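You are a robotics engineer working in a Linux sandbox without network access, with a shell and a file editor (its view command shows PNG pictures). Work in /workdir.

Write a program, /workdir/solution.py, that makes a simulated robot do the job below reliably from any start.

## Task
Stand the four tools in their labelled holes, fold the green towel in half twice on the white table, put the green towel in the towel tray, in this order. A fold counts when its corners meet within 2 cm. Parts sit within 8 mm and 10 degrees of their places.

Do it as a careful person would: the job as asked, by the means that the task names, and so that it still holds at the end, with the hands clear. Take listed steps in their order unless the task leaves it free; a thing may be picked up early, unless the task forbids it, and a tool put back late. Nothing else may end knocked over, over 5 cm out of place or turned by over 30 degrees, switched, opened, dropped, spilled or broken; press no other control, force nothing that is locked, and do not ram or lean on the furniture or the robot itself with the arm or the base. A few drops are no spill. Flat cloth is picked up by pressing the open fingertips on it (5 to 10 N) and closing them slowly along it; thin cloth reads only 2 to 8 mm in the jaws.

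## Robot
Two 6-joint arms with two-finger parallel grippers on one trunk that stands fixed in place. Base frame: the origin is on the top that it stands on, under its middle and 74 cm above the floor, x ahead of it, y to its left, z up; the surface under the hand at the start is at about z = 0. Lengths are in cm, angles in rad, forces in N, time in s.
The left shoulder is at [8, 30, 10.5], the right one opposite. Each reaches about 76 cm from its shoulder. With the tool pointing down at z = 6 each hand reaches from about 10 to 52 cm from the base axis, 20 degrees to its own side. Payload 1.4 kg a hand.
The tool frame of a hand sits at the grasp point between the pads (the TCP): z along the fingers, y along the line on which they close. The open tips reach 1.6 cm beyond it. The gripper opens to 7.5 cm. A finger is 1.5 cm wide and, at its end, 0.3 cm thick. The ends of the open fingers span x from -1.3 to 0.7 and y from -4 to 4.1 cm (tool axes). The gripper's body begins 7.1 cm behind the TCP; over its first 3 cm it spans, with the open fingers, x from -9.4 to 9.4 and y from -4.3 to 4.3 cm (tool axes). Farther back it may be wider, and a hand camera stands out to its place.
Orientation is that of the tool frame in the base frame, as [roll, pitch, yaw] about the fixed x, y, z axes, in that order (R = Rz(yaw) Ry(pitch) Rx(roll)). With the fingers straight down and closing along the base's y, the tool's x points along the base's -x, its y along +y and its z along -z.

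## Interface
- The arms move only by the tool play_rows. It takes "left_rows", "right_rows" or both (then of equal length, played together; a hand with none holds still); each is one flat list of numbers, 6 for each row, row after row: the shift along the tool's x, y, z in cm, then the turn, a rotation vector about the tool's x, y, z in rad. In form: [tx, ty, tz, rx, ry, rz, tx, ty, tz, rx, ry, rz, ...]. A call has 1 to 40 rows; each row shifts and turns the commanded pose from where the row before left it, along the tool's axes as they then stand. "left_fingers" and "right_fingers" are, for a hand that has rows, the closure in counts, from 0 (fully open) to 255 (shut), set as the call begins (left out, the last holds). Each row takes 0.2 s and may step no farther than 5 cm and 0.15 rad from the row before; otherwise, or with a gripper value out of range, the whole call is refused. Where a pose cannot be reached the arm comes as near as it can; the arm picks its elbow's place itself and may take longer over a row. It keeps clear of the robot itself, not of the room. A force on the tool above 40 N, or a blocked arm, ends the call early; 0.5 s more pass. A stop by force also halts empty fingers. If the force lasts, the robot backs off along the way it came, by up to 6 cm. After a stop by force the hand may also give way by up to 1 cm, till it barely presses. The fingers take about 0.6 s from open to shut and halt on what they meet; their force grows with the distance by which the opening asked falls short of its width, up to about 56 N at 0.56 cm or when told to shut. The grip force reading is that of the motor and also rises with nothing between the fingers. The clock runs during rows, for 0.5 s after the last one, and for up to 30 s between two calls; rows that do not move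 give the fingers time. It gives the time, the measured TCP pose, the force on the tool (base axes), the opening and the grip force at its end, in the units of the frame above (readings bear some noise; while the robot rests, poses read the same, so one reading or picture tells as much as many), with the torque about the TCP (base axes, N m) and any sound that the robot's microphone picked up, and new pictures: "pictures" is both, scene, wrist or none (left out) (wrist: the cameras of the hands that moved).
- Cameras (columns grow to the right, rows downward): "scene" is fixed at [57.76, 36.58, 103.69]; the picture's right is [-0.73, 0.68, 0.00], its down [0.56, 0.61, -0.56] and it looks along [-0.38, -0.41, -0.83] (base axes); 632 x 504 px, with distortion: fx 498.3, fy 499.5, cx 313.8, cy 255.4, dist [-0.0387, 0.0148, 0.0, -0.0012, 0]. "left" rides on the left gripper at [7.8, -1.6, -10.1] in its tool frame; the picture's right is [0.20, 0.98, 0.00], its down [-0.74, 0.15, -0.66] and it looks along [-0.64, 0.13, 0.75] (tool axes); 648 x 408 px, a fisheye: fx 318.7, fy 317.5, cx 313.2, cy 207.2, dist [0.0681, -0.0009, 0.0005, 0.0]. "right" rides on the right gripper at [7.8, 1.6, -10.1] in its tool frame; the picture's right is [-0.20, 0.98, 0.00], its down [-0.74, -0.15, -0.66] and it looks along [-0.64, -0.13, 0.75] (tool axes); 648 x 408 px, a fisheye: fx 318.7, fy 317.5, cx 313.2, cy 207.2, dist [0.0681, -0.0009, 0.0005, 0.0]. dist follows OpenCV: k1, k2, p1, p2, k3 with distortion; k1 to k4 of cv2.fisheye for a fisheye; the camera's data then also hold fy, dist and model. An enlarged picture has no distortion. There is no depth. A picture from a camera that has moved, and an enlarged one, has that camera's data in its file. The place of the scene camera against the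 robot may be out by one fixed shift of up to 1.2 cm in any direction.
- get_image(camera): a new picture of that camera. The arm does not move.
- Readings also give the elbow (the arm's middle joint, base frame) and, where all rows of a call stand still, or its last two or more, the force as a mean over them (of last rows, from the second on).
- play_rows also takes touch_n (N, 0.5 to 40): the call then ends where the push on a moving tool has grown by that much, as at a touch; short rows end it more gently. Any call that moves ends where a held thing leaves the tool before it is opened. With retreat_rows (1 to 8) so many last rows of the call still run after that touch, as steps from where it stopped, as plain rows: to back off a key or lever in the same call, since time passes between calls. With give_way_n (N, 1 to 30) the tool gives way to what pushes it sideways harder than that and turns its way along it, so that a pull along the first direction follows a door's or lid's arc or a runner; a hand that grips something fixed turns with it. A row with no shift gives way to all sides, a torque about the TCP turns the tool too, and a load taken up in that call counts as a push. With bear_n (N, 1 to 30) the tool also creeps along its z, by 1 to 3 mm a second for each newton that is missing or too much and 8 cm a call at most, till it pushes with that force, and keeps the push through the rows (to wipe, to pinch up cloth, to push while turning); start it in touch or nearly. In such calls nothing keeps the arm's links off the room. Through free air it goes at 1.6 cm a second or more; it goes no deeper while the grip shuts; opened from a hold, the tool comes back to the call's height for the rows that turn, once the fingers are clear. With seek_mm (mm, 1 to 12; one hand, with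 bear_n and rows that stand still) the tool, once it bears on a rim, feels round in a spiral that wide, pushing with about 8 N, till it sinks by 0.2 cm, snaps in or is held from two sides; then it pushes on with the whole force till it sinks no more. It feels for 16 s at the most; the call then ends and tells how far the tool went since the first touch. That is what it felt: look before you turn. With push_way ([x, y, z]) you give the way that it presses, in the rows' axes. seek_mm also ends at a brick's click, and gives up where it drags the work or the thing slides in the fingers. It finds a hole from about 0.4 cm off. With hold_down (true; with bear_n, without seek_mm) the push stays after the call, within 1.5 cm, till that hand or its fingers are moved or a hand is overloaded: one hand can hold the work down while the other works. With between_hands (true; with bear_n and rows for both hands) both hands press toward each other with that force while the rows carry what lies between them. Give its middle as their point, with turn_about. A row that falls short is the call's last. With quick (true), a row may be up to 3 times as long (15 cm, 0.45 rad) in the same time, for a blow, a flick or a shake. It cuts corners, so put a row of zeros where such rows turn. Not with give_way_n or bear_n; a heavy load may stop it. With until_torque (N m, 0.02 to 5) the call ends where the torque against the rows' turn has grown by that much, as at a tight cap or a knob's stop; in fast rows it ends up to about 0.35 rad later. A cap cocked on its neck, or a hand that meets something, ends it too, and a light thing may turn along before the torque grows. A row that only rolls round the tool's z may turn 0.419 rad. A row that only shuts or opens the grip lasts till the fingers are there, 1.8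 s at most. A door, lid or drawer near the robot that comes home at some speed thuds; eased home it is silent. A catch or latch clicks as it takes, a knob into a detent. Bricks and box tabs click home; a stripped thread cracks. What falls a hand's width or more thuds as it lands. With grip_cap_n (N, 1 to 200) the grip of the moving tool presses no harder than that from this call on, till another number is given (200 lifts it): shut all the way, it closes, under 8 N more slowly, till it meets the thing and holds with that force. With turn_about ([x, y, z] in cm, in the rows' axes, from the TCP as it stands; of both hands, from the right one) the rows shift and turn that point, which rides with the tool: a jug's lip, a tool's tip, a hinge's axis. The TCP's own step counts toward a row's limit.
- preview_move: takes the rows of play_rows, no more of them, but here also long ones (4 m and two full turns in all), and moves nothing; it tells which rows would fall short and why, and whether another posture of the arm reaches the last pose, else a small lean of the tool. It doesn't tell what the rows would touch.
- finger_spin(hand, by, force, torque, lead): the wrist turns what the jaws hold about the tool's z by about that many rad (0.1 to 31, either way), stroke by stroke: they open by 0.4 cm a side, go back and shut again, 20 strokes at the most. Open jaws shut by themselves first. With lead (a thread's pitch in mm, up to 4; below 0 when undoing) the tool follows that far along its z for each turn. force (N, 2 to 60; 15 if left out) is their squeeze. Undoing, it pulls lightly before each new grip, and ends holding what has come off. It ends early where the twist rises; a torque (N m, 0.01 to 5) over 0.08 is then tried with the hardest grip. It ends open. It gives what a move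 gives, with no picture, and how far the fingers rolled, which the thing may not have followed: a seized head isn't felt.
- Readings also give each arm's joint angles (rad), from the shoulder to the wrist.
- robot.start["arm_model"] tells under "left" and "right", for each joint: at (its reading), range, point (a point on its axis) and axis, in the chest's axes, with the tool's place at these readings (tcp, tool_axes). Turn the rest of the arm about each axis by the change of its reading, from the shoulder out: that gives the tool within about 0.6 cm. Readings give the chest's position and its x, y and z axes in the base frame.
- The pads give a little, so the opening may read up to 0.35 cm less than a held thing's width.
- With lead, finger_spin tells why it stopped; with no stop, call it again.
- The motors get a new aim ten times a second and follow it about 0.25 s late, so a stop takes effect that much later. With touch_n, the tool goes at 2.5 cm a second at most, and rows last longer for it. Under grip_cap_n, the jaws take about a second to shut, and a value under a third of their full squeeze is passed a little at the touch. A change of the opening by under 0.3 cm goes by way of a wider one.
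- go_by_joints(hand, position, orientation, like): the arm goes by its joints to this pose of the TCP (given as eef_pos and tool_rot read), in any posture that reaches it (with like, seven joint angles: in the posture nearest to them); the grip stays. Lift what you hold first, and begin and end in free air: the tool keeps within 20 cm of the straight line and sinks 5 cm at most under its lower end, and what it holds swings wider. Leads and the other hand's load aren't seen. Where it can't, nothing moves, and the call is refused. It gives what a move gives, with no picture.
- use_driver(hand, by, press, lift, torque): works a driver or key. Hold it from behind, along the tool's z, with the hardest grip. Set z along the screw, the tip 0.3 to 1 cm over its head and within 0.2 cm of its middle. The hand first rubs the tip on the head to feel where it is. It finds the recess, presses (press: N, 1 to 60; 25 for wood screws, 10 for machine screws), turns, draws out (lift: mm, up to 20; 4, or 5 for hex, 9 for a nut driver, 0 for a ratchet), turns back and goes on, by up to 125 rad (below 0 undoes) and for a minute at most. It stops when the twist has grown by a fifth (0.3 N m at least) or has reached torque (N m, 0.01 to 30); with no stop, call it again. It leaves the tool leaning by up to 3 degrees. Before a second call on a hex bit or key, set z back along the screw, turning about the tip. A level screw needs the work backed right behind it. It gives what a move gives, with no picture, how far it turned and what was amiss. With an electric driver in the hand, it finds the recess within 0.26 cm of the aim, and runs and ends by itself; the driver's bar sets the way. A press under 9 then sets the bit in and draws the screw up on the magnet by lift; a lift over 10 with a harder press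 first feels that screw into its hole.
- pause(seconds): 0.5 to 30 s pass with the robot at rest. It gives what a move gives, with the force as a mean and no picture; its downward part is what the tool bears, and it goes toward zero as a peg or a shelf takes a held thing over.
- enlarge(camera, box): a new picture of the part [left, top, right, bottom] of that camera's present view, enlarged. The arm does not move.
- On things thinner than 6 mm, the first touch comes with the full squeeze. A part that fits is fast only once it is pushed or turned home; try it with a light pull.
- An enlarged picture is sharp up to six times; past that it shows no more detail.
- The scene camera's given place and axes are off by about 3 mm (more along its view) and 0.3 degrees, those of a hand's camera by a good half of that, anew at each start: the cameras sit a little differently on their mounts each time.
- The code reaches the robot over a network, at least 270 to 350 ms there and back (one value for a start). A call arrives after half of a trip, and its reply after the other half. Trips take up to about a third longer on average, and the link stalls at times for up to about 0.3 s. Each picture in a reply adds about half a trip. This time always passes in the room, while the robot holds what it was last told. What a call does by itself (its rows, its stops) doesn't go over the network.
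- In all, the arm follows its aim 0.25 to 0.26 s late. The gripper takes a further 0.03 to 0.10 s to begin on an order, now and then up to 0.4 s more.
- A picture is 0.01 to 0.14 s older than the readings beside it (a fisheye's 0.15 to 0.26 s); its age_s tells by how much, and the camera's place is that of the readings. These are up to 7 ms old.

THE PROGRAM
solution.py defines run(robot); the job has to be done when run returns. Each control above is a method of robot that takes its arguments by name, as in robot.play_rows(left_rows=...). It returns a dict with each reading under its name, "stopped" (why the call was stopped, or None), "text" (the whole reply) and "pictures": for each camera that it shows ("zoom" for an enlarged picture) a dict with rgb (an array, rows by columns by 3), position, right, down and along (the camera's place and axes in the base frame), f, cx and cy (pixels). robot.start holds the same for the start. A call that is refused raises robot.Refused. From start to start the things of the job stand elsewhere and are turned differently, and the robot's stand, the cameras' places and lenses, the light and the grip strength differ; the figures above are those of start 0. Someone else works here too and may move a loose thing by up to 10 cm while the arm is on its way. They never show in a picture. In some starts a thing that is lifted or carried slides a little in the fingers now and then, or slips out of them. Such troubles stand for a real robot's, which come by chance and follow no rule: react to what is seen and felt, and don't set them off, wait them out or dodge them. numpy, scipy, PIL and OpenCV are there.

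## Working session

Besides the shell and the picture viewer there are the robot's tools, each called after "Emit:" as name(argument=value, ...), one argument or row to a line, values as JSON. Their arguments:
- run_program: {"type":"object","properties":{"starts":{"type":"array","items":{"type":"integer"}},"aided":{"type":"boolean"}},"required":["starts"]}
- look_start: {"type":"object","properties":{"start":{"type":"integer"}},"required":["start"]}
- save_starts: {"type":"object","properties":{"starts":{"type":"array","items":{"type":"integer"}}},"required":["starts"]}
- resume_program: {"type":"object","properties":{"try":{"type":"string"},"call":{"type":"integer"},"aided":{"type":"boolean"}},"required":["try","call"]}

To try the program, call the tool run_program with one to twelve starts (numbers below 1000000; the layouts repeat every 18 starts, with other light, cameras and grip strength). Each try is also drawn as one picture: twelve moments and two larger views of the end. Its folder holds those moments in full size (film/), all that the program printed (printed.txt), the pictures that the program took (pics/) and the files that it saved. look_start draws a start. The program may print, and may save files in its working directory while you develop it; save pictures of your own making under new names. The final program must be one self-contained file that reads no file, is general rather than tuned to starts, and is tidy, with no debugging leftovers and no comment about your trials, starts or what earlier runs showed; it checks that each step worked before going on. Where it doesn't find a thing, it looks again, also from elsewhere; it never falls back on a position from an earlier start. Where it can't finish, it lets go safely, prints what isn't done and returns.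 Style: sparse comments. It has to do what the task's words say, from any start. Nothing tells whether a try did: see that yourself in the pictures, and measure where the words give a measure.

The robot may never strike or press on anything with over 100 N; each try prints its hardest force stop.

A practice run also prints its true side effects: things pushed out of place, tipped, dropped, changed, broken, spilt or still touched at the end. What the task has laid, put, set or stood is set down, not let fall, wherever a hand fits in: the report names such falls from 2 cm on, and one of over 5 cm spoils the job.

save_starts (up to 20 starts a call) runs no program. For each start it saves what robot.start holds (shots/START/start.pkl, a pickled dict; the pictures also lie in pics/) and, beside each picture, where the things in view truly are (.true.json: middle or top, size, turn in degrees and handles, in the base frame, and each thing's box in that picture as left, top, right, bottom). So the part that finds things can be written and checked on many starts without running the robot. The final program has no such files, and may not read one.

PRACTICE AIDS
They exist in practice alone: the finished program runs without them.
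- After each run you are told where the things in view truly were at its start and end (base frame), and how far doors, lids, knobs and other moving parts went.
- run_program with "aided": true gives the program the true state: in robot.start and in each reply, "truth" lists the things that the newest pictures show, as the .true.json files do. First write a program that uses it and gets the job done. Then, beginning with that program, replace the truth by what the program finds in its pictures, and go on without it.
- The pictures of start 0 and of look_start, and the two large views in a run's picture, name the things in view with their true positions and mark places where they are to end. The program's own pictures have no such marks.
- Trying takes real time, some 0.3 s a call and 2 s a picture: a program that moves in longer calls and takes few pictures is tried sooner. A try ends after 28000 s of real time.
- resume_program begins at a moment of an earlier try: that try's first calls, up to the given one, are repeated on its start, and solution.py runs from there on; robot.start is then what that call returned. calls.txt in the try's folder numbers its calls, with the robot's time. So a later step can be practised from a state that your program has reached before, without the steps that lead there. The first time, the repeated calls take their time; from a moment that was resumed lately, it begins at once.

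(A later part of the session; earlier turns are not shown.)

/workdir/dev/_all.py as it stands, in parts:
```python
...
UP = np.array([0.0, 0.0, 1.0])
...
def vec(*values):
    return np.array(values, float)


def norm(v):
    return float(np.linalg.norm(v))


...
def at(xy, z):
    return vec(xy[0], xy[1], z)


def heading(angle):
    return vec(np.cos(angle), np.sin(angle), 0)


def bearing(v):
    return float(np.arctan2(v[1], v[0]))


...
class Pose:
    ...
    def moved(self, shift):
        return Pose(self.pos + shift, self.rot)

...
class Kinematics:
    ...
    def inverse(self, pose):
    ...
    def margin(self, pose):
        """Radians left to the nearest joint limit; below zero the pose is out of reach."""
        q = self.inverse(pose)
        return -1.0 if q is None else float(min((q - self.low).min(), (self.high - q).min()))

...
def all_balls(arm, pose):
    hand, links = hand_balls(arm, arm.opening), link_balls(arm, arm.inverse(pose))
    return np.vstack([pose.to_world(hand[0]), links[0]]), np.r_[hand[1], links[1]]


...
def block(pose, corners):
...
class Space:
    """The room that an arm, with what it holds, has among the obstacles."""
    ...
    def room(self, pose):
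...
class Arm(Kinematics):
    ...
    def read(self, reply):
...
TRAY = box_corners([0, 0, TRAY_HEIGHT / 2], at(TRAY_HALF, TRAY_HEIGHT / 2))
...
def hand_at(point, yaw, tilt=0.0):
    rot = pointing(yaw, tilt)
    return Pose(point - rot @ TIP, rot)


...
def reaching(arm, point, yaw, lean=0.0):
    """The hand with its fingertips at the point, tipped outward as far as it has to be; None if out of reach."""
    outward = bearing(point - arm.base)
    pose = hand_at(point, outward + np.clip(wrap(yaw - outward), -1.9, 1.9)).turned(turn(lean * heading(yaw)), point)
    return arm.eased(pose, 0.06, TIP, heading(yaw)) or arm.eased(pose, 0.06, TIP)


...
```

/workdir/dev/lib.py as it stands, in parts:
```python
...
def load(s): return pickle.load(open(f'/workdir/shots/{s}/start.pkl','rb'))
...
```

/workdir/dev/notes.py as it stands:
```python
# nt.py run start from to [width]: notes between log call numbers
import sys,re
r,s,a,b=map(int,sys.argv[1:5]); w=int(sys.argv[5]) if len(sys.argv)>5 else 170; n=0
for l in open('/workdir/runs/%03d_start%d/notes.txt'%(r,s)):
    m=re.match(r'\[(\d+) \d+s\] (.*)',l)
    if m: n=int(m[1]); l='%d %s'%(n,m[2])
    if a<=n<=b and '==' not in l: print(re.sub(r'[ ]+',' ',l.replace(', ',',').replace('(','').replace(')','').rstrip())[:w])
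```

```bash
cd /workdir && cat dev/sm.py dev/lm.py dev/tp.py dev/pn.py dev/dry.py dev/lib.py; ls runs | tail -40
```

```text
# compact story of the towel part of each start of a run
import sys,glob,re
for d in sorted(glob.glob('/workdir/runs/%03d_*'%int(sys.argv[1]))):
    if len(sys.argv)>2 and d.split('start')[1] not in sys.argv[2:]: continue
    out=[]; on=False
    for l in open(d+'/notes.txt'):
        m=re.match(r'\[(\d+) \d+s\] (.*)',l); n,t=(m[1],m[2]) if m else ('',l.strip())
        if 'TOOLS DONE' in t or t.startswith('=='): on=True
        if t.startswith('Trying') or t.startswith('Giving'): out.append('<'+t[14:60]+'>')
        if not on: continue
        if t.startswith('=='):
            if out and out[-1].startswith('@'+n+' '): out.pop()
            out.append('@%s %s'%(n,t.split()[1].replace('lay_by_','').upper()))
        elif t.startswith('gripped'): out.append('g'+re.match(r'gripped \[(.*?)\]',t)[1].replace('0.','.').replace(' ',''))
        elif t.startswith('hangs'):
            z=[round(c[2]) for c in eval(t[t.index('['):])] if '[' in t else ''; out.append('h%d:%.0f%s'%(int(n),float(t.split()[1]),str(z).replace(' ','')))
        elif t.startswith('caught'): out.append('c%s:%s'%(n,t.split()[1]))
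        elif t.startswith('span'): out.append('span%s:%.1f'%(n,float(t.split()[1])))
        elif t.startswith('END'): out.append(t[t.index('max'):] if 'max' in t else t)
        elif t.startswith('Not done'): out.append('NOTDONE')
    print(d.split('start')[1]+':',' '.join(out)[:1500])
# lm.py run start cols size n1 n2 ... : montage of logged pictures (log call numbers), cropped round the green; n:cam picks the camera
import sys,cv2,numpy as np,pickle
def pics(run,start):
    out={}
    with open('/workdir/runs/%03d_start%d/log.pkl'%(run,start),'rb') as f:
        while True:
            try: e=pickle.load(f)
            except Exception: break
            if e[3]['pictures']: out[e[0]]=list(e[3]['pictures'].values())[0]['rgb']
    return out
cols,size=int(sys.argv[1]),int(sys.argv[2]); ims=[]; full=False
for a in sys.argv[3:]:
    if a=='full': full=True; continue
    if a=='crop': full=False; continue
    if '_' in a: run,start=map(int,a.split('_')); P=pics(run,start); continue
    n=max(k for k in P if k<=int(a))
    im=cv2.imdecode(P[n],1)[:,:,::-1].copy(); h=cv2.cvtColor(im,cv2.COLOR_BGR2HSV)
    m=cv2.morphologyEx(((h[...,0]>38)&(h[...,0]<70)&(h[...,1]>80)&(h[...,2]>25)).astype(np.uint8),cv2.MORPH_OPEN,np.ones((9,9)))
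    if m.any():
        k,lab,st,_=cv2.connectedComponentsWithStats(cv2.dilate(m,np.ones((15,15)))); m=(lab==1+np.argmax(st[1:,4])).astype(np.uint8)
    x,y,w,hh=cv2.boundingRect(m) if m.any() and not full else (20,20,im.shape[1]-40,im.shape[0]-40)
    W=max(w+40,int((hh+40)*4/3)); s=size/W
    o=cv2.warpAffine(cv2.GaussianBlur(im,(0,0),0.45/s) if s<0.8 else im,np.float32([[s,0,size/2-s*(x+w/2)],[0,s,size*3/8-s*(y+hh/2)]]),(size,size*3//4),flags=cv2.INTER_CUBIC)
    cv2.putText(o,'%d:%d'%(start,n),(4,14),0,0.45,(0,0,255),1); ims.append(o)
while len(ims)%cols: ims.append(np.zeros_like(ims[0]))
cv2.imwrite('/workdir/v/m.png',np.vstack([np.hstack(ims[i:i+cols]) for i in range(0,len(ims),cols)]))
# tp.py cols RUN_START n[l|r] ... : crops round the fingertips of the last hand picture up to call n
exec(open('/workdir/dev/lib.py').read())
cols=int(sys.argv[1]); ims=[]; W,H=130,95; Z=1.25
for a in sys.argv[2:]:
    if a=='wide': W,H,Z=200,146,0.8; continue
    if '_' in a: run,s=map(int,a.split('_')); L=readlog((run,s),False); continue
    side={'l':'left','r':'right'}[a[-1]]; n=int(a[:-1])
    while side not in L[n][3]['pictures']: n-=1
    p=dict(L[n][3]['pictures'][side]); p['rgb']=cv2.imdecode(p['rgb'],1); v=View(p); m=n
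    while side+'_eef_pos' not in L[m][3]: m-=1
    arm=Arm(side,L[0][3]); arm.read(L[m][3]); c=v.project(tip_of(arm))
    im=cv2.getRectSubPix(v.rgb,(2*W,2*H),(float(c[0]),float(c[1])-10)); im=np.clip(255*(im/np.percentile(im,97)*0.9)**0.7,0,255).astype(np.uint8)
    ims.append(label(cv2.resize(im,(325,237),interpolation=cv2.INTER_CUBIC),'%d:%d%s'%(s,n,a[-1])))
save('m',tile(ims,cols))
# every pinch of a run: state just before closing and the result
exec(open('/workdir/dev/lib.py').read())
import re
run=int(sys.argv[1]); rows=[]
for d in sorted(glob.glob('/workdir/runs/%03d_*'%run)):
    s=int(d.split('start')[1]); L=readlog((run,s),False); A={n:Arm(n,L[0][3]) for n in ('left','right')}
    downs={int(m[1]):m[2] for m in re.finditer(r'\[(\d+) \d+s\] down (.*)',open(d+'/notes.txt').read())}
    for i,(n,name,kw,r) in enumerate(L):
        if kw.get('grip_cap_n')==7 and 'bear_n' in kw:
            dn={e[0]:e for e in eval(re.sub(r'(?<=[\d.]) +(?=[-\d])',',',downs[max(k for k in downs if k<n)]))}
            for k,a in A.items():
                if k+'_rows' in kw:
                    ridge=unit(at(-a.pose.rot[:,0],0)); tq=a.torque-np.cross(tip_of(a)-a.pose.pos,a.force)/100
                    rows.append((round(a.opening,1),s,n,k[0],tip_of(a)[:2].round().astype(int).tolist(),'tilt%5.2f'%(a.pose.rot[:,2]@ridge),'F%4.1f'%a.force[2],'sh%5.1f'%(200*(tq@ridge)/(a.opening*max(a.force[2],4))),'lean%5.2f'%dn[k][3],'err',np.round(dn[k][1],1).tolist(),'F2 %4.1f'%r[k+'_ft_force'][2],'dz%4.1f'%(r[k+'_eef_pos'][2]-a.pose.pos[2]),r[k+'_gripper_width'],L[i+1][3][k+'_gripper_width'],'MISS' if L[i+1][3][k+'_gripper_width']<0.08 else ''))
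        for a in A.values(): a.read(r)
lo,hi=map(float,sys.argv[2:4])
for r in rows:
    if lo<=r[0]<=hi and (len(sys.argv)<5 or r[-1]): print(*r)
exec(open('/workdir/dev/lib.py').read())
exec(open('/workdir/dev/log.py').read().replace("_note = note","_note = lambda *a: None"))
def rect(c,size,ang=0):
    l=Pose(c,turn(UP*ang)).to_local(TABLE.points()); return Shape(rig.scene,(abs(l[:,:2])<np.array(size)/2).all(1).reshape(TABLE.xy.shape[:2]))
EMPTY=-1
def note(*a): pass
for s in map(int,sys.argv[1:]):
    d=load(s); F=Fake(d); rig=Rig(F); J=TowelJob(rig); H=J.hands; H.fixtures=RACK_DEV; t=truth(s)["tray"]; J.tray=Pose(at(t["top"],0),turn(UP*wrap(np.radians(t["yaw"]-90),np.pi))); J.look_for_tray(rig.scene)
    H.check_hold=lambda:0; H.offset=lambda *a: np.zeros(3)
    L,R=rig.arms
    def aside():
        for a in rig.arms: rig.stand_aside(a,WORK_AREA,H.around(a),always=True)
    class V: pass
    def hv(a):
        v=V(); v.pos=a.pose.to_world([7.8,-1.6,-10.1]); return v
    rig.hand_view=hv
    lowest_ray=lambda v:(T-v.pos)/norm((T-v.pos)[:2])
    def attempt(name,f):
        aside(); F.worst=9; F.rows=0
        try: r=f()
        except Failed as e: r=e; H.let_go()
        print(s,name,r,round(F.worst,2),F.rows,end=' | ')
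    def crown(k):
        al,w,e=heading(-1.27),heading(0.2),vec(16,1,0); a=e-1.5*al; b=e+46*al; c=a+k*al+23*heading(.3)
        m=np.zeros(TABLE.xy.shape[:2],np.uint8); cv2.fillConvexPoly(m,TABLE.cells(np.array([a,b,c]))[:,::-1].astype(np.int32),1); return Shape(rig.scene,m>0)
    for off in ([(-8,-3,-45),(7,3,-46),(-3,7,-47),(0,-3,-28)] if s==int(sys.argv[1]) else []):
        T=HOIST+off; J.close_up=lambda sp: crown(16.3 if off[0]<0 else 31.7); attempt('diag',lambda:J.unravel(rect([27,-10,0],[12,20])))
    J.tries=[1]*6
    J.close_up=lambda sp: rect([30,-19,0],[28,39],0.03)
    attempt('once',lambda:J.fold_once(rect([31,-19,0],[19,39],0.05)))
    attempt('smooth',lambda:J.smooth(rect([30,-17,0],[22,39],0.3)))
    attempt('twice',lambda:J.fold_twice(rect([37,-19,0],[14.6,39.5],0.03)))
    J.survey=lambda:(aside(),rect(J.tray.pos-27*J.tray.rot[:,1],[15,20],wrap(bearing(J.tray.rot[:,0]),np.pi/2)))[1]
    attempt('put',lambda:J.put_away(rect([37,-25,0],[15,20],0.05))); print()
import glob,pickle,json,os,sys
_src=''.join(open(f).read() for f in sorted(glob.glob('/workdir/src/*.py')))
exec(compile(_src,'/workdir/dev/_all.py','exec'))
open('/workdir/dev/_all.py','w').write(_src)
np.set_printoptions(precision=2,suppress=True,linewidth=200)
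def load(s): return pickle.load(open(f'/workdir/shots/{s}/start.pkl','rb'))
def truth(s,cam='scene'): return {t['name']:t for t in json.load(open(f'/workdir/shots/{s}/pics/000_{cam}.true.json'))['things']}
def pic(path):
    d=json.load(open(path[:-4]+'.json')); d['rgb']=cv2.imread(path)[:,:,::-1].copy(); return d
def save(name,rgb): cv2.imwrite('/workdir/v/'+name+'.png',rgb[:,:,::-1] if rgb.ndim==3 else rgb)
def tile(ims,cols):
    ims=[i if i.ndim==3 else np.dstack([i]*3) for i in ims]
    h=max(i.shape[0] for i in ims); w=max(i.shape[1] for i in ims)
    ims=[cv2.copyMakeBorder(i,0,h-i.shape[0],0,w-i.shape[1],0) for i in ims]
    while len(ims)%cols: ims.append(np.zeros_like(ims[0]))
    return np.vstack([np.hstack(ims[i:i+cols]) for i in range(0,len(ims),cols)])
def poly(im,px,col=(255,0,0),closed=True,th=1):
    cv2.polylines(im,[np.round(np.clip(px,-3000,3000)*16).astype(np.int32)],closed,col,th,cv2.LINE_AA,4)
def note(*a): print(*a)
def rundir(k): return glob.glob('/workdir/runs/%03d_*'%k)[0] if isinstance(k,int) else '/workdir/runs/%03d_start%d'%k
def readlog(k,decode=True):
    out=[]
    with open(rundir(k)+'/log.pkl','rb') as f:
        while True:
            try: e=pickle.load(f)
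            except Exception: break
            if decode:
                for p in e[3]['pictures'].values(): p['rgb']=cv2.imdecode(p['rgb'],1)
            out.append(e)
    return out
def tr(r): return {t['name']:t for t in r.get('truth') or []}
def label(im,s): cv2.putText(im,str(s),(4,16),0,0.55,(255,0,0),2); return im
def hview(L,n,side='right'):
    v=View(L[n][3]['pictures'][side]); m=n
    while side+'_eef_pos' not in L[m][3]: m-=1
    arm=Arm(side,L[0][3]); arm.read(L[m][3]); o=arm.opening
    v.blind=grown(np.any([v.covered_by(arm.pose.to_world(p)) for p in [finger_points(o,1),finger_points(o,-1),PALM]],0),5)
    return v,arm
def crop(v,pts,draw,scale=3,pad=25,mask=None):
    px=v.project(pts); lo=np.maximum(px.min(0)-pad,0).astype(int); hi=np.minimum(px.max(0)+pad,v.size).astype(int)
    im=v.rgb[lo[1]:hi[1],lo[0]:hi[0]]; im=np.clip(im*(190/np.percentile(v.rgb,90)),0,255).astype(np.uint8)
    im=cv2.resize(im,None,fx=scale,fy=scale,interpolation=cv2.INTER_CUBIC)
    if mask is not None:
        m=cv2.resize(mask[lo[1]:hi[1],lo[0]:hi[0]].astype(np.uint8),None,fx=scale,fy=scale,interpolation=cv2.INTER_NEAREST)
        cv2.drawContours(im,cv2.findContours(m,cv2.RETR_LIST,cv2.CHAIN_APPROX_NONE)[0],-1,(0,255,0),1)
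    for p in draw: poly(im,(cv2.convexHull(v.project(p).astype(np.float32))[:,0]-lo+0.5)*scale-0.5,(0,0,255))
    return im
class Fake:
    """kinematics only"""
    def __init__(s,d):
        s.start=d; s.arms={n:Arm(n,d) for n in ('left','right')}; s.rows=0; s.worst=9
    def get_image(s,camera): return {'pictures':s.start['pictures']}
    def play_rows(s,**k):
        r={'stopped':None}
        for n,a in s.arms.items():
            for row in np.reshape(k.get(n+'_rows',[]),(-1,6)):
                a.pose=Pose(a.pose.to_world(row[:3]),a.pose.rot@turn(row[3:])); s.rows+=1; s.worst=min(s.worst,a.margin(a.pose))
            if n+'_fingers' in k: a.opening=7.5*(1-k[n+'_fingers']/255)
            q=np.zeros(7); q[a.USED]=a.inverse(a.pose)*a.sign+a.ZERO
            r.update({n+'_eef_pos':a.pose.pos,n+'_tool_rot':Rotation.from_matrix(a.pose.rot).as_euler('xyz'),n+'_joint angles':q,n+'_ft_force':[0,0,0],n+'_torque':[0,0,0],n+'_gripper_width':a.opening})
        return r
VERBOSE = False
049_start20
049_start23
049_start24
049_start28
049_start29
049_start30
049_start32
049_start35
050_start18
050_start19
050_start20
050_start23
050_start24
050_start28
050_start29
050_start30
050_start32
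050_start35
051_start29
052_start29
053_start29
054_start29
055_start29
056_start29
057_start36
057_start37
057_start38
057_start39
057_start40
057_start41
057_start42
057_start43
057_start44
057_start45
057_start46
057_start47
058_start39
058_start43
058_start44
059_start39
```

```bash
cd /workdir && python3 dev/sm.py 57
```

```text
36: @82 UNRAVEL g.13 <the lifted towel is not to be seen> <the towel is not to be seen> <the towel is not to be seen> <the towel is not to be seen> <the towel is not to be seen> <the towel is not to be seen> <the towel is not to be seen> <the towel is not to be seen> <the towel is not to be seen> <the towel is not to be seen> <the towel is not to be seen> <the towel is not to be seen> <the towel is not to be seen> <the towel is not to be seen> <the towel is not to be seen> <the towel is not to be seen> <the towel is not to be seen> <the towel is not to be seen> <the towel is not to be seen> <the towel is not to be seen> <the towel is not to be seen> <the towel is not to be seen> <the towel is not to be seen> <the towel is not to be seen> <the towel is not to be seen> <the towel is not to be seen> <the towel is not to be seen> <the towel is not to be seen> NOTDONE NOTDONE max 35.8 35.8 real time 511 cpu 141
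37: @102 UNRAVEL g.16 c128:0.17 span134:45.6 g.19 @160 FOLD_ONCE g.23,.17 @208 FOLD_TWICE g.26 @231 PUT_AWAY g.37 @272 LIES_IN_TRAY max 9.9 9.9 real time 804 cpu 27
38: @111 UNRAVEL g.21 c135:0.00 c149:0.02 c163:0.26 span172:45.2 g.25 @200 UNRAVEL g.18 c224:0.20 span229:45.6 g.14 @260 FOLD_ONCE g.16,.01 <the right hand does not hold the towel> @281 FOLD_ONCE g.17,.04 <the right hand does not hold the towel> @311 FOLD_ONCE g.19,.0 <the right hand does not hold the towel> @346 SMOOTH g.25,.22 @380 FOLD_ONCE g.17,.28 @421 FOLD_TWICE g.22 @445 PUT_AWAY max 1.4 1.4 real time 1360 cpu 40
39: @97 UNRAVEL g.17 c121:0.19 span127:45.5 @135 SMOOTH g.22,.27 @167 FOLD_ONCE g.01,.14 <the left hand does not hold the towel> @214 FOLD_ONCE g.0,.2 <the left hand does not hold the towel> @255 FOLD_ONCE g.06,.24 <the left hand does not hold the towel> @288 FOLD_ONCE g.17,.17 @330 FOLD_TWICE g.19 @352 PUT_AWAY g.15 @393 LIES_IN_TRAY max 14.8 14.8 real time 1029 cpu 39
40: @85 UNRAVEL g.19 c109:0.19 span114:45.6 g.0 <the right hand does not hold the towel> @133 SMOOTH g.23,.19 @158 UNRAVEL g.23 c184:0.94 c197:0.12 span202:45.4 g.28 @233 UNRAVEL g.21 c258:0.18 span263:45.5 g.16 @288 UNRAVEL max 38.1 38.1 real time 1006 cpu 27
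41: @89 UNRAVEL g.2 c116:0.18 span122:45.5 g.27 @149 FOLD_ONCE g.15,.01 <the right hand does not hold the towel> @170 FOLD_ONCE g.22,.17 @209 FOLD_TWICE g.18 @230 UNRAVEL g.26 c255:0.96 c268:0.35 span276:41.0 g.2 @301 UNRAVEL g.23 <the towel's lowest corner is not to be made ou> <the towel is not to be seen> <the towel is not to be seen> <the towel is not to be seen> @352 UNRAVEL max 13.0 13.0 real time 1249 cpu 52
42: <the brush is no longer where it was> @94 UNRAVEL g.21 c121:0.19 span126:45.3 g.0 <the right hand does not hold the towel> @146 SMOOTH g.22,.22 @174 FOLD_ONCE g.23,.03 <the right hand does not hold the towel> @227 FOLD_ONCE g.21,.18 @275 FOLD_TWICE g.26 @300 PUT_AWAY g.21 @336 LIES_IN_TRAY max 0.9 1.6 real time 1029 cpu 33
43: @87 UNRAVEL g.16 c114:0.20 span122:45.0 g.2 @147 SMOOTH g.71,.24 @178 SMOOTH g.31,.25 @205 UNRAVEL g.12 c231:0.19 span236:45.5 g.24 @265 FOLD_ONCE g.0,.17 <the left hand does not hold the towel> @307 FOLD_ONCE g.19,.18 @351 FOLD_TWICE g.0 <the right hand does not hold the towel> @370 FOLD_TWICE g.03 <the right hand does not hold the towel> @385 FOLD_TWICE g.0 <the right hand does not hold the towel> @402 FOLD_TWICE g.01 <the right hand does not hold the towel> @419 FOLD_TWICE max 39.6 39.6 real time 1311 cpu 40
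44: @100 UNRAVEL g.2 c125:0.19 span130:45.2 g.19 @156 FOLD_ONCE g.15,.23 @203 FOLD_TWICE g.18 @230 UNRAVEL g.32 c258:0.20 span265:44.2 g.17 @289 FOLD_ONCE g.17,.18 @351 FOLD_TWICE g.17 @381 UNRAVEL g.21 <out of the left hand's reach> @404 UNRAVEL max 11.6 11.6 real time 1203 cpu 35
45: @88 UNRAVEL g.22 c117:0.19 span125:44.6 g.25 @149 UNRAVEL g.18 c178:0.20 span183:45.3 g.22 @215 FOLD_ONCE g.14,.2 @266 FOLD_TWICE g.0 <the right hand does not hold the towel> @284 FOLD_TWICE g.15 @306 UNRAVEL g2.61 <the right hand does not hold the towel> @326 UNRAVEL max 15.5 15.5 real time 1109 cpu 31
46: @116 UNRAVEL g.16 c137:0.04 c152:0.00 c171:2.38 <the towel's lowest corner was not caught> @180 UNRAVEL g.23 c210:0.01 c224:0.18 span234:45.4 g.0 <the left hand does not hold the towel> @254 SMOOTH g.18,.32 @286 UNRAVEL g.28 c307:0.25 span313:45.4 g.19 @337 SMOOTH g.3,.18 @368 UNRAVEL max 38.5 38.5 real time 1219 cpu 32
47: <the plate cleaner does not go into its hole> @184 UNRAVEL g.17 c209:0.18 span214:45.8 g.28 @241 UNRAVEL g.3 c273:0.02 c287:0.00 c301:0.03 c315:0.00 <the towel's lowest corner was not caught> @325 UNRAVEL g.01 <the right hand does not hold the towel> @343 UNRAVEL max 16.1 16.2 real time 972 cpu 30
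```

```bash
cd /workdir && for s in 37 38 39 40 41 42 43 44 45 46 47; do echo -n "$s: "; grep -E "span|down|==|hanging" runs/057_start$s/notes.txt | awk '/ span /{f=1; printf " | %s span", $1; next} f==1&&/ down /{printf " %s", $4; f=2; next} f>0&&/hanging/{printf " hang%s", $1} f>0&&/==/{last=$4; n=$1; g=1; next} g==1{printf " -> %s", last; f=0; g=0} END{if(g) printf " -> %s", last; print ""}'; done; python3 dev/notes.py 57 43 110 150 260
```

```text
37:  | [134 span [('right', hang[150 -> fold_once
38:  | [172 span [('right', hang[188 -> unravel | [229 span [('left', hang[246 -> fold_once
39:  | [127 span [('left', hang[154 -> smooth
40:  | [114 span [('right', -> smooth | [202 span [('right', hang[221 -> unravel | [263 span [('right', hang[278 -> unravel
41:  | [122 span [('right', hang[140 -> fold_once | [276 span [('right', hang[291 -> unravel
42:  | [126 span [('right', -> smooth
43:  | [122 span [('right', hang[138 -> smooth | [236 span [('left', hang[255 -> fold_once
44:  | [130 span [('right', hang[146 -> fold_once | [265 span [('right', hang[279 -> fold_once
45:  | [125 span [('right', hang[139 -> unravel | [183 span [('left', hang[204 -> fold_once
46:  | [234 span [('left', -> smooth | [313 span [('right', hang[328 -> smooth
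47:  | [214 span [('right', hang[231 -> unravel
112 around [[32.4,-20.5,21.5]] [[32.6,-19.1,19.5],[33.0,-23.1,25.1],[31.0,-20.2,63.3],[32.6,-22.1,46.4]]
114 caught 0.20 [[32.5,-20.5,21.5]] [[33.1,-21.0,19.9],[32.5,-24.3,25.2],[31.0,-20.2,63.3],[32.6,-22.2,46.4]]
118 taut? 40.527 [0.23 1. ]
119 taut? 42.623 [1.49 1.41]
120 taut? 44.036 [1.45 2.93]
121 taut? 44.589 [1.99 1.86]
122 taut? 45.02 [4.24 4.34]
122 span 45.02 [[40.7,5.9,25.7],[40.4,-3.1,20.9],[52.8,-38.3,25.6],[50.8,-28.4,12.3]]
124 742 [[25.6,-45.7],86,[31.9,-42.1],113,[41.3,-27.5],101,[15.2,1.8],68,[6.4,-13.0],83] [[16.5,2.4,1.4],[22.7,-5.9,0.1],[32.2,-42.2,1.4],[41.5,-27.8,0.3]],0.35,9.7
124 flaps [[15.78, 2.7 ],[ 41.32,-27.46],1,np.True_,0.0,-0.74]
128 match [-0.3 0.3] 0.97
134 match [0. 0.3] 0.974
134 down ['right',[-0.16,-0. ],-0.057,0.035]
137 gripped [0.2] [[16.3,2.6,1.3],[23.3,-4.4,0.1],[31.5,-41.7,0.9],[40.4,-27.4,0.4]]
138 hanging [0.19,0.2] [[54.8,-1.6,24.5],[49.3,-7.7,17.8],[55.6,-31.9,1.8],[58.5,-40.1,25.7]]
139 taut? 36.642 [0.01 0.32]
147 533 [[24.7,-41.7],102,[35.4,-39.8],101,[40.0,-29.4],114,[35.1,-5.8],108,[29.7,-1.8],73,[20.2,-9.0],135,[17.0,-13.1],81] [[31.1,-1.5,0.1],[20.7,-8.8,0.6],[40.4,-30.3,0.9],[35.5,-40.3,0.1]],0.4,3.8
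147 flaps [[35.15,-5.78],[ 24.7 ,-41.66],1,np.False_,0.042,-0.54,[35.15,-5.78],[ 35.41,-39.78],1,np.False_,0.211,-0.66,[29.72,-1.8 ],[ 35.41,-39.78],1,np.False_,0.089,-0.72,[20.25,-8.96],[ 35.41,-39.78],1,np.False_,0.021,-0.79]
150 match [ 0.6 -1.5] 0.877
```

```bash
cd /workdir && for s in 37 38 39 40 41 42 43 44 45 46 47; do grep -E " near | caught | span " runs/057_start$s/notes.txt | python3 -c "
import sys,re,numpy as np
for l in sys.stdin:
    m=re.match(r'\[(\d+) \d+s\] (\w+) (.*)',l); n,k,t=m.groups(); c=np.array(eval(t[t.rindex('[['):]))
    if k=='near': tip=np.array(t[1:t.index(']')].split(),float); o=np.argsort(c[:,2]); s='$s @%s tip-plumb %s c0-tip %s c1-tip %s drop %.0f'%(n,(tip-[31,-19,0]).round(0),(c[o[0]]-tip).round(1),(c[o[1]]-tip).round(0),c[o[3],2]-c[o[0],2])
    if k=='caught': s+=' g'+t.split()[0]; (print(s) if not .07<float(t.split()[0])<.7 else 0)
    if k=='span': print(s,'| c0c1 %.0f c1z %.0f c3z %.0f'%(np.linalg.norm(c[o[0]]-c[o[1]]),c[o[1],2],c[o[2],2]))
"; done
```

```text
37 @124 tip-plumb [ 1.  0. 19.] c0-tip [-0.9  0.9 -1.3] c1-tip [-2.  2.  8.] drop 42 g0.17 | c0c1 29 c1z 5 c3z 5
38 @131 tip-plumb [-8.  4. 26.] c0-tip [-0.3  1.6 -1.4] c1-tip [ 5. -2.  8.] drop 38 g0.00
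38 @144 tip-plumb [-8.  3. 26.] c0-tip [-0.4  1.7 -1.5] c1-tip [ 5. -2.  8.] drop 39 g0.02
38 @158 tip-plumb [-8.  3. 26.] c0-tip [-0.5  1.9 -1.5] c1-tip [ 5. -2.  8.] drop 39 g0.26 | c0c1 29 c1z 8 c3z 8
38 @219 tip-plumb [ 0.  7. 18.] c0-tip [-0.5  1.4 -1.4] c1-tip [-6. -6. 10.] drop 46 g0.20 | c0c1 29 c1z 6 c3z 7
39 @117 tip-plumb [-1.  1. 19.] c0-tip [ 0.3 -0.1 -1. ] c1-tip [0. 1. 8.] drop 43 g0.19 | c0c1 9 c1z 27 c3z 5
40 @104 tip-plumb [-5. -4. 15.] c0-tip [-0.2  1.  -0.8] c1-tip [ 5.  5. 10.] drop 46 g0.19 | c0c1 21 c1z 11 c3z 4
40 @179 tip-plumb [ 2.  7. 16.] c0-tip [-0.4  0.4 -0.5] c1-tip [-4. -7. 11.] drop 45 g0.94
40 @192 tip-plumb [ 2.  6. 16.] c0-tip [-1.1  1.4 -0.7] c1-tip [-4. -6. 11.] drop 45 g0.12 | c0c1 28 c1z 7 c3z 7
40 @253 tip-plumb [-8. -0. 16.] c0-tip [ 0.3  0.7 -0.7] c1-tip [15. -1.  9.] drop 45 g0.18 | c0c1 23 c1z 10 c3z 6
41 @112 tip-plumb [ 0.  2. 20.] c0-tip [-1.  -0.4  0.4] c1-tip [-1. -6.  6.] drop 44 g0.18 | c0c1 16 c1z 14 c3z 11
41 @250 tip-plumb [ 3.  2. 25.] c0-tip [-0.7 -0.9  0.5] c1-tip [-7.  4.  1.] drop 29 g0.96
41 @263 tip-plumb [ 2.  3. 25.] c0-tip [-1.  -0.9  0. ] c1-tip [-6.  3.  1.] drop 29 g0.35 | c0c1 1 c1z 27 c3z 16
42 @116 tip-plumb [ 6.  6. 16.] c0-tip [-0.1 -1.2  0.9] c1-tip [ -5. -10.   6.] drop 43 g0.19 | c0c1 19 c1z 10 c3z 10
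43 @109 tip-plumb [ 0.  0. 20.] c0-tip [ 0.   0.8 -1.1] c1-tip [ 1. -3.  5.] drop 44 g0.20 | c0c1 10 c1z 21 c3z 12
43 @226 tip-plumb [-6.  6. 17.] c0-tip [ 0.   0.9 -1. ] c1-tip [ 2. -9.  9.] drop 47 g0.19 | c0c1 27 c1z 8 c3z 8
44 @121 tip-plumb [ 3.  5. 18.] c0-tip [ 0.  -0.3 -1.7] c1-tip [ 1. -9.  5.] drop 42 g0.19 | c0c1 21 c1z 10 c3z 10
44 @253 tip-plumb [-2.  1. 21.] c0-tip [-0.8  1.3 -0.9] c1-tip [ 7. -1.  0.] drop 31 g0.20 | c0c1 28 c1z 5 c3z 16
45 @111 tip-plumb [-1.  1. 22.] c0-tip [-0.6  0.2 -0.8] c1-tip [-5. -4.  5.] drop 42 g0.19 | c0c1 10 c1z 22 c3z 12
45 @173 tip-plumb [-4.  6. 17.] c0-tip [-0.2 -0.2 -0.8] c1-tip [ 7. -3. 10.] drop 46 g0.20 | c0c1 27 c1z 7 c3z 17
46 @132 tip-plumb [-4.  2. 20.] c0-tip [ 0.9 -2.4  0.3] c1-tip [ 1. -1.  9.] drop 42 g0.04
46 @146 tip-plumb [-4.  2. 20.] c0-tip [ 1.1 -2.6  0.3] c1-tip [ 1. -1. 10.] drop 42 g0.00
46 @166 tip-plumb [-3.  1. 20.] c0-tip [-0.2 -0.6  0.2] c1-tip [-0.  1.  9.] drop 42 g2.38
46 @205 tip-plumb [ 5.  3. 26.] c0-tip [ 0.1 -0.9  0.2] c1-tip [-4. -3.  3.] drop 29 g0.01
46 @219 tip-plumb [ 5.  3. 26.] c0-tip [-0.4 -0.3  0.3] c1-tip [-4. -2.  3.] drop 29 g0.18 | c0c1 28 c1z 5 c3z 14
46 @302 tip-plumb [ 1.  5. 20.] c0-tip [-0.1 -0.9 -0.1] c1-tip [-3. -4.  7.] drop 43 g0.25 | c0c1 19 c1z 14 c3z 10
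47 @205 tip-plumb [-5. -4. 16.] c0-tip [ 0.9  1.8 -2.8] c1-tip [7. 7. 8.] drop 46 g0.18 | c0c1 13 c1z 19 c3z 3
47 @267 tip-plumb [ 2.  8. 23.] c0-tip [ 1.   0.7 -2.5] c1-tip [ -4. -11.   1.] drop 38 g0.02
47 @282 tip-plumb [ 4.  7. 23.] c0-tip [-0.2  2.2 -2.4] c1-tip [ -5. -11.   2.] drop 38 g0.00
47 @296 tip-plumb [ 3.  7. 23.] c0-tip [ 0.3  1.5 -2.4] c1-tip [ -4. -11.   2.] drop 38 g0.03
47 @310 tip-plumb [ 3.  7. 23.] c0-tip [ 0.3  1.6 -2.4] c1-tip [ -4. -11.   2.] drop 38 g0.00
```

```bash
cd /workdir && python3 dev/sm.py 50 | cut -c1-420 | sed 's/the towel.s corners do not lie flat yet/rough/g; s/hand does not hold the towel/X/g'; python3 dev/lm.py 4 330 crop 57_43 112 114 122 138 57_45 115 117 125 139 57_47 207 209 216 231
```

```text
18: @86 DIAGONAL g.2 c113:0.16 span117:40.8 @127 DIAGONAL g.0 <the right X> @145 DIAGONAL max 41.4 41.4 real time 304 cpu 17
19: @105 DIAGONAL g.2 c132:0.18 span136:42.7 @146 FOLD_ONCE g.29,.23 @189 FOLD_TWICE g.42 @226 PUT_AWAY g.33 @250 LIES_IN_TRAY max 6.1 6.1 real time 753 cpu 25
20: @99 DIAGONAL g.14 c126:0.12 span130:43.7 @140 DIAGONAL g.29 c167:0.18 span171:39.1 @181 FOLD_ONCE g.22,.41 <rough> @224 FOLD_ONCE g.22,.38 <rough> @265 FOLD_ONCE g.25,.47 <rough> @307 FOLD_ONCE max 39.1 39.1 real time 943 cpu 26
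23: <the brush is not in the fingers> @108 DIAGONAL g.16 c141:0.00 c155:0.00 c174:0.00 <the towel's lowest corner was not caught> @184 DIAGONAL g.31 c211:0.26 span215:39.6 @225 FOLD_ONCE g.2,.2 @269 FOLD_TWICE g.36 @302 DIAGONAL max 13.2 13.2 real time 826 cpu 27
24: @91 DIAGONAL g.2 c115:0.17 span119:45.5 @129 DIAGONAL g.28 c152:0.13 span156:48.2 @166 FOLD_ONCE g.19,.19 @212 FOLD_TWICE g.36 @244 PUT_AWAY max 12.6 12.6 real time 659 cpu 23
28: @98 DIAGONAL g.12 c120:0.17 span124:46.3 @134 FOLD_ONCE g.2,.22 <rough> @170 FOLD_ONCE g.23,.01 <the right X> @193 FOLD_ONCE g.25,.24 @235 FOLD_TWICE g.44 @271 DIAGONAL g.22 <the towel's lowest corner is not to be made ou> @307 FOLD_ONCE max 15.2 15.2 real time 912 cpu 28
29: @87 DIAGONAL g.16 c113:0.19 span117:45.4 @127 FOLD_ONCE g.28,.01 <the right X> @152 FOLD_ONCE g.25,.22 @198 FOLD_TWICE g.41 @231 PUT_AWAY g.40 @255 LIES_IN_TRAY max 13.4 13.4 real time 762 cpu 25
30: @83 DIAGONAL g.14 c102:0.00 c116:0.11 span120:44.0 @130 DIAGONAL g.0 <the right X> @150 DIAGONAL max 43.4 43.4 real time 364 cpu 17
32: @100 DIAGONAL g.19 c131:0.18 span135:41.1 @145 FOLD_ONCE g.01,.34 <the left X> @167 FOLD_ONCE g.14,.32 <rough> @206 DIAGONAL g.25 c237:0.24 span241:37.1 @251 FOLD_ONCE g.25,.19 @295 FOLD_TWICE g.31 @328 PUT_AWAY max 14.7 14.7 real time 963 cpu 30
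35: @102 DIAGONAL g.21 c130:0.19 span134:44.2 @144 FOLD_ONCE g.23,.18 @187 FOLD_TWICE g.34 @218 DIAGONAL g.19 <the right X> @236 DIAGONAL max 15.5 15.5 real time 668 cpu 24
```

View /workdir/v/m.png

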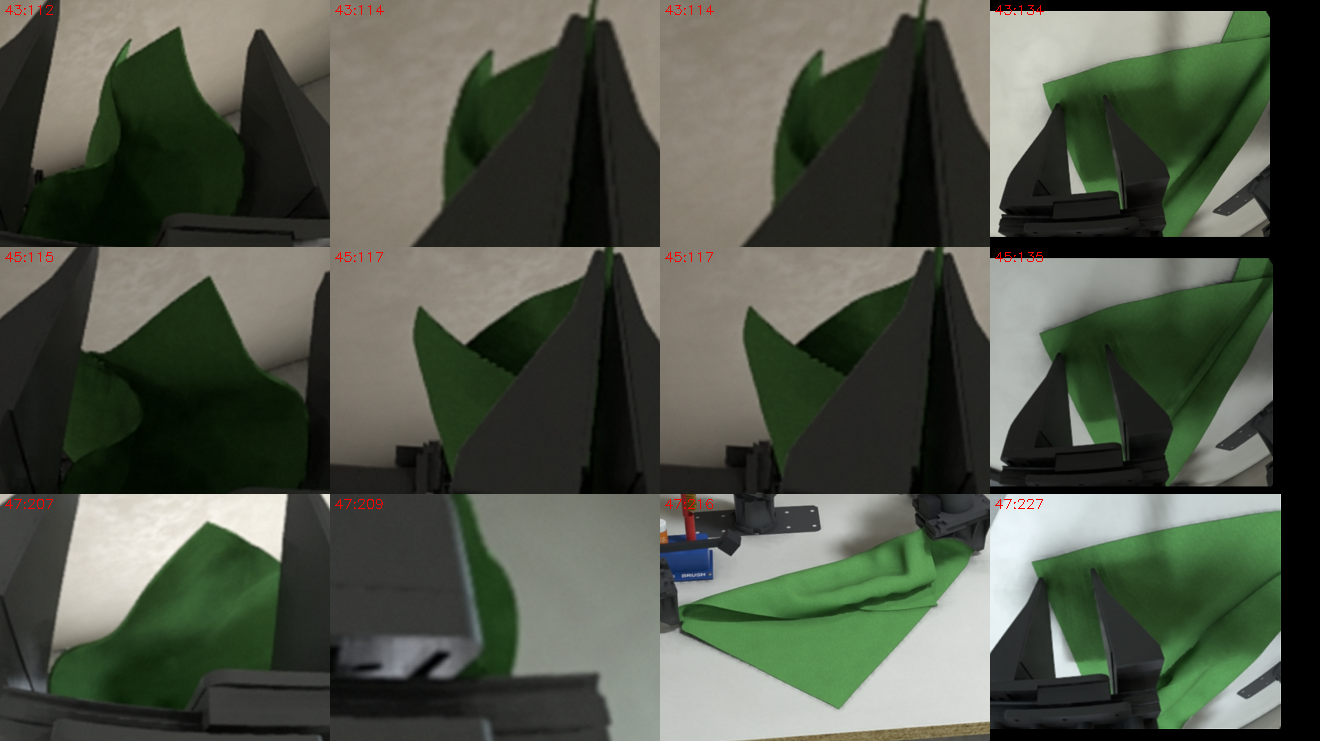

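```bash
cd /workdir && for r in runs/050_* runs/057_*; do echo -n "${r#runs/}: "; grep -E " sighted | near " $r/notes.txt | sed -E 's/^\[([0-9]+) [0-9]+s\] (s|n)[a-z]+ \[([^]]*)\].*/\1 \2 \3/' | awk '{if($2=="s") printf "%s(%.0f,%.0f,%.0f) ", $1,$3-31,$4+19,$5; else printf "| "}'; echo; done | cut -c1-260; cat > /tmp/t.py <<'E'
exec(open('/workdir/dev/lib.py').read())
d=load(0); R=Arm('right',d); L=Arm('left',d)
for z in (40,48,54,58,62,66):
  for yaw in (-1.3,0.4):
    p=reaching(R,vec(31,-19,z),yaw); print(z,yaw,p.rot[:,2],p.rot[:,1],R.inverse(p))
print(L.low,L.high)
for z in (15,18,22):
  for t in (1.85,2.0,2.15):
    tip=vec(28,-14,z); w=heading(bearing(tip-L.base)); p=hand_at(tip,bearing(w),t); print(z,t,[round(Space(L).room(p.moved(-b*w)),1) for b in (0,8)],[round(L.margin(p.moved(-b*w)),2) for b in (0,8)], round(min(all_balls(L,p)[0][:,2]-all_balls(L,p)[1]),1))
E
python3 /tmp/t.py
```

```text
050_start18: 103(-1,0,21) 107(0,-1,21) | 
050_start19: 123(3,-0,19) | 
050_start20: 117(-5,-4,18) | 156(0,5,23) 160(-1,5,23) | 
050_start23: 129(-3,-1,20) 133(-3,1,20) | 148(-2,-1,20) | 162(-3,3,20) 167(-1,1,21) | 200(1,3,22) 204(1,4,22) | 
050_start24: 109(0,2,16) | 143(0,1,13) | 
050_start28: 113(-8,-1,16) | 292(-0,-14,32) 296(0,-15,22) 300(0,-10,28) 
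050_start29: 107(-4,-4,17) | 
050_start30: 96(-1,2,18) | 109(-0,2,18) | 
050_start32: 118(-0,-2,21) 122(-1,-1,21) | 226(4,-1,26) 230(-3,2,25) | 
050_start35: 119(10,-0,22) 123(7,4,18) | 
057_start36: 101(3,-13,27) 105(4,-26,14) 
057_start37: 122(1,0,19) | 
057_start38: 125(-10,10,23) 129(-7,4,27) | 142(-8,4,27) | 156(-8,3,27) | 217(0,7,18) | 
057_start39: 115(-1,1,19) | 
057_start40: 102(-4,-3,15) | 177(1,7,16) | 190(2,6,16) | 251(-8,0,17) | 
057_start41: 110(0,2,20) | 244(3,2,25) 248(3,2,25) | 261(2,3,25) | 319(4,-12,32) 323(12,-21,20) 327(13,-35,50) 
057_start42: 114(5,6,16) | 
057_start43: 103(1,-1,21) 107(0,0,21) | 224(-6,6,17) | 
057_start44: 119(3,5,17) | 247(4,2,22) 251(-2,1,21) | 397(5,-1,43) 
057_start45: 105(-2,2,21) 109(-1,1,22) | 171(-5,5,17) | 
057_start46: 130(-4,2,20) | 144(-5,2,20) | 159(-3,-1,20) 164(-3,1,20) | 199(5,3,26) 203(5,3,26) | 217(5,3,26) | 300(1,5,20) | 
057_start47: 203(-5,-4,17) | 261(2,7,24) 265(2,8,23) | 280(3,6,24) | 294(3,7,23) | 308(3,7,23) | 
40 -1.3 [ 0.74  0.2  -0.64] [0.62 0.17 0.77] [ 0.23 -0.33 -0.41  1.44 -0.02  1.54]
40 0.4 [ 0.74  0.34 -0.59] [-0.4   0.92  0.03] [ 0.39 -0.18 -0.66  1.47 -0.03  0.01]
48 -1.3 [ 0.87  0.23 -0.44] [0.42 0.12 0.9 ] [ 0.22 -0.29 -0.66  1.4  -0.04  1.54]
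48 0.4 [ 0.87  0.4  -0.27] [-0.41  0.91  0.03] [ 0.38 -0.28 -0.68  1.24 -0.05  0.02]
54 -1.3 [ 0.95  0.25 -0.2 ] [0.19 0.06 0.98] [ 0.22 -0.33 -0.66  1.2  -0.04  1.55]
54 0.4 [ 0.91  0.42 -0.03] [-0.42  0.91  0.03] [ 0.37 -0.32 -0.68  1.03 -0.06  0.03]
58 -1.3 [ 0.96  0.26 -0.07] [0.06 0.03 1.  ] [ 0.21 -0.31 -0.72  1.1  -0.05  1.56]
58 0.4 [0.9  0.42 0.11] [-0.42  0.91  0.03] [ 0.36 -0.31 -0.73  0.92 -0.07  0.04]
62 -1.3 [0.96 0.26 0.11] [-0.11 -0.02  0.99] [ 0.21 -0.34 -0.66  0.89 -0.05  1.57]
62 0.4 [0.87 0.4  0.28] [-0.43  0.9   0.03] [ 0.36 -0.34 -0.66  0.71 -0.07  0.05]
66 -1.3 [0.94 0.25 0.25] [-0.24 -0.05  0.97] [ 0.22 -0.3  -0.72  0.76 -0.04  1.57]Traceback (most recent call last):
  File "/tmp/t.py", line 5, in <module>
    p=reaching(R,vec(31,-19,z),yaw); print(z,yaw,p.rot[:,2],p.rot[:,1],R.inverse(p))
                                                 ^^^^^
AttributeError: 'NoneType' object has no attribute 'rot'
```

```bash
cd /workdir && cat > /tmp/t.py <<'E'
exec(open('/workdir/dev/lib.py').read())
d=load(0); R=Arm('right',d); L=Arm('left',d)
print(L.low,L.high)
tray=[block(Pose([30,17,0],np.eye(3)),TRAY)]
for z in (15,18,22):
 for b in (-2.1,-1.9,-1.25,-0.65,-0.5):
  w=heading(b); tip=vec(31,-19,z)-6*w
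  print(z,b,[(t,min(round(Space(L,tray).room(hand_at(tip+2*w,b,t).moved(-k*w)),1) for k in (0,8)),min(round(L.margin(hand_at(tip+2*w,b,t).moved(-k*w)),2) for k in (0,8))) for t in (1.6,1.85,2.0,2.15)], 'view',round(Space(L,tray).room(hand_at(tip-14*w+2*UP,b,1.2)),1), round(Space(L,tray).room(hand_at(tip-6*w+2*UP,b,1.2)),1))
E
python3 /tmp/t.py
```

```text
[-3.02 -1.54 -0.8  -1.54 -1.54 -2.06] [2.58 2.06 1.48 1.54 1.54 2.06]
15 -2.1 [(1.6, -9.0, -1.1), (1.85, -9.0, -0.96), (2.0, -9.0, -0.98), (2.15, -9.0, -0.99)] view -9.0 -9.0
15 -1.9 [(1.6, 2.3, 0.17), (1.85, -9.0, -0.64), (2.0, -9.0, -0.86), (2.15, -9.0, -0.99)] view 7.8 7.9
15 -1.25 [(1.6, 2.9, 0.39), (1.85, -9.0, -0.22), (2.0, -9.0, -0.59), (2.15, -9.0, -0.88)] view 8.1 8.2
15 -0.65 [(1.6, -0.7, 0.46), (1.85, -9.0, -0.29), (2.0, -9.0, -0.64), (2.15, -9.0, -0.9)] view -4.8 2.2
15 -0.5 [(1.6, -1.8, 0.42), (1.85, -9.0, -0.38), (2.0, -9.0, -0.71), (2.15, -9.0, -0.93)] view -4.7 -0.4
18 -2.1 [(1.6, -9.0, -1.03), (1.85, -9.0, -0.9), (2.0, -9.0, -0.92), (2.15, -9.0, -0.95)] view -9.0 -9.0
18 -1.9 [(1.6, 5.1, 0.17), (1.85, -9.0, -0.55), (2.0, -9.0, -0.79), (2.15, -9.0, -0.93)] view 7.8 7.9
18 -1.25 [(1.6, 5.5, 0.45), (1.85, -9.0, -0.02), (2.0, -9.0, -0.41), (2.15, -9.0, -0.74)] view 8.1 8.2
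18 -0.65 [(1.6, -0.7, 0.6), (1.85, -9.0, -0.15), (2.0, -9.0, -0.51), (2.15, -9.0, -0.79)] view -4.8 2.2
18 -0.5 [(1.6, -1.8, 0.42), (1.85, -9.0, -0.27), (2.0, -9.0, -0.61), (2.15, -9.0, -0.85)] view -4.7 -0.4
22 -2.1 [(1.6, -9.0, -0.91), (1.85, -9.0, -0.8), (2.0, -9.0, -0.84), (2.15, -9.0, -0.87)] view -9.0 -9.0
22 -1.9 [(1.6, 7.8, 0.17), (1.85, -9.0, -0.43), (2.0, -9.0, -0.68), (2.15, -9.0, -0.83)] view 7.8 7.9
22 -1.25 [(1.6, 8.2, 0.56), (1.85, 7.8, 0.23), (2.0, -9.0, -0.16), (2.15, -9.0, -0.52)] view 8.1 8.2
22 -0.65 [(1.6, -0.7, 0.64), (1.85, -0.7, 0.05), (2.0, -9.0, -0.33), (2.15, -9.0, -0.63)] view -4.8 2.2
22 -0.5 [(1.6, -1.8, 0.42), (1.85, -9.0, -0.1), (2.0, -9.0, -0.46), (2.15, -9.0, -0.72)] view -4.7 -0.4
```

```bash
cd /workdir && cat > /tmp/t.py <<'E'
exec(open('/workdir/dev/lib.py').read())
d=load(0); R=Arm('right',d); L=Arm('left',d)
tray=[block(Pose([30,17,0],np.eye(3)),TRAY)]
H=vec(33,-26,62); R.pose=reaching(R,H,-1.3); print(R.inverse(R.pose)); c,r=all_balls(R,R.pose); tray.append(lambda p:(cdist(p,c)-r).min(1)-1)
for z,off in ((16,6),(20,6),(20,0),(17,-6)):
 for b in (-1.75,-1.6,-1.15,-0.75,-0.6):
  w=heading(b); tip=at(H,z)-off*w
  print(z,off,b,[(t,min(round(Space(L,tray).room(hand_at(tip+2*w,b,t).moved(-k*w)),1) for k in (0,8)),min(round(L.margin(hand_at(tip+2*w,b,t).moved(-k*w)),2) for k in (0,8))) for t in (1.7,1.85,2.0)], 'view',round(Space(L,tray).room(hand_at(tip-14*w+2*UP,b,1.2)),1), round(Space(L,tray).room(hand_at(tip-6*w+2*UP,b,1.2)),1))
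E
python3 /tmp/t.py
```

```text
[-0.33 -0.28 -0.71  0.87 -0.48  1.51]
16 6 -1.75 [(1.7, 4.2, 0.29), (1.85, -9.0, -0.12), (2.0, -9.0, -0.43)] view 7.8 8.0
16 6 -1.6 [(1.7, 4.2, 0.31), (1.85, -9.0, -0.07), (2.0, -9.0, -0.38)] view 7.9 8.0
16 6 -1.15 [(1.7, 4.2, 0.31), (1.85, -9.0, -0.02), (2.0, -9.0, -0.33)] view 8.4 8.4
16 6 -0.75 [(1.7, 2.6, 0.31), (1.85, -9.0, -0.04), (2.0, -9.0, -0.35)] view 0.6 4.5
16 6 -0.6 [(1.7, 0.2, 0.31), (1.85, -9.0, -0.08), (2.0, -9.0, -0.39)] view -3.1 2.2
20 6 -1.75 [(1.7, 7.9, 0.44), (1.85, 6.6, 0.01), (2.0, -9.0, -0.31)] view 7.8 8.0
20 6 -1.6 [(1.7, 8.0, 0.47), (1.85, 6.6, 0.08), (2.0, -9.0, -0.24)] view 7.9 8.0
20 6 -1.15 [(1.7, 8.2, 0.5), (1.85, 6.6, 0.17), (2.0, -9.0, -0.15)] view 8.4 8.4
20 6 -0.75 [(1.7, 2.6, 0.48), (1.85, 2.5, 0.12), (2.0, -9.0, -0.21)] view 0.6 4.5
20 6 -0.6 [(1.7, 0.2, 0.46), (1.85, 0.3, 0.07), (2.0, -9.0, -0.26)] view -3.1 2.2
20 0 -1.75 [(1.7, 8.0, 0.55), (1.85, 6.6, 0.17), (2.0, -9.0, -0.13)] view 7.9 8.1
20 0 -1.6 [(1.7, 8.1, 0.56), (1.85, 6.6, 0.21), (2.0, -9.0, -0.08)] view 8.0 8.1
20 0 -1.15 [(1.7, 8.2, 0.55), (1.85, 6.6, 0.25), (2.0, -9.0, -0.04)] view 8.4 8.4
20 0 -0.75 [(1.7, 5.6, 0.56), (1.85, 5.6, 0.23), (2.0, -9.0, -0.06)] view 3.2 6.8
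20 0 -0.6 [(1.7, 3.8, 0.56), (1.85, 3.5, 0.2), (2.0, -9.0, -0.09)] view 1.2 5.0
17 -6 -1.75 [(1.7, 5.2, 0.48), (1.85, 3.6, 0.24), (2.0, -9.0, -0.03)] view 8.0 8.2
17 -6 -1.6 [(1.7, 5.2, 0.55), (1.85, 3.6, 0.26), (2.0, -9.0, -0.01)] view 8.1 8.2
17 -6 -1.15 [(1.7, 5.2, 0.54), (1.85, 3.6, 0.26), (2.0, 2.3, 0.01)] view 8.4 8.4
17 -6 -0.75 [(1.7, 5.2, 0.55), (1.85, 3.6, 0.26), (2.0, 2.3, 0.0)] view 6.2 7.5
17 -6 -0.6 [(1.7, 5.2, 0.53), (1.85, 3.6, 0.25), (2.0, -9.0, -0.01)] view 4.3 6.5
```

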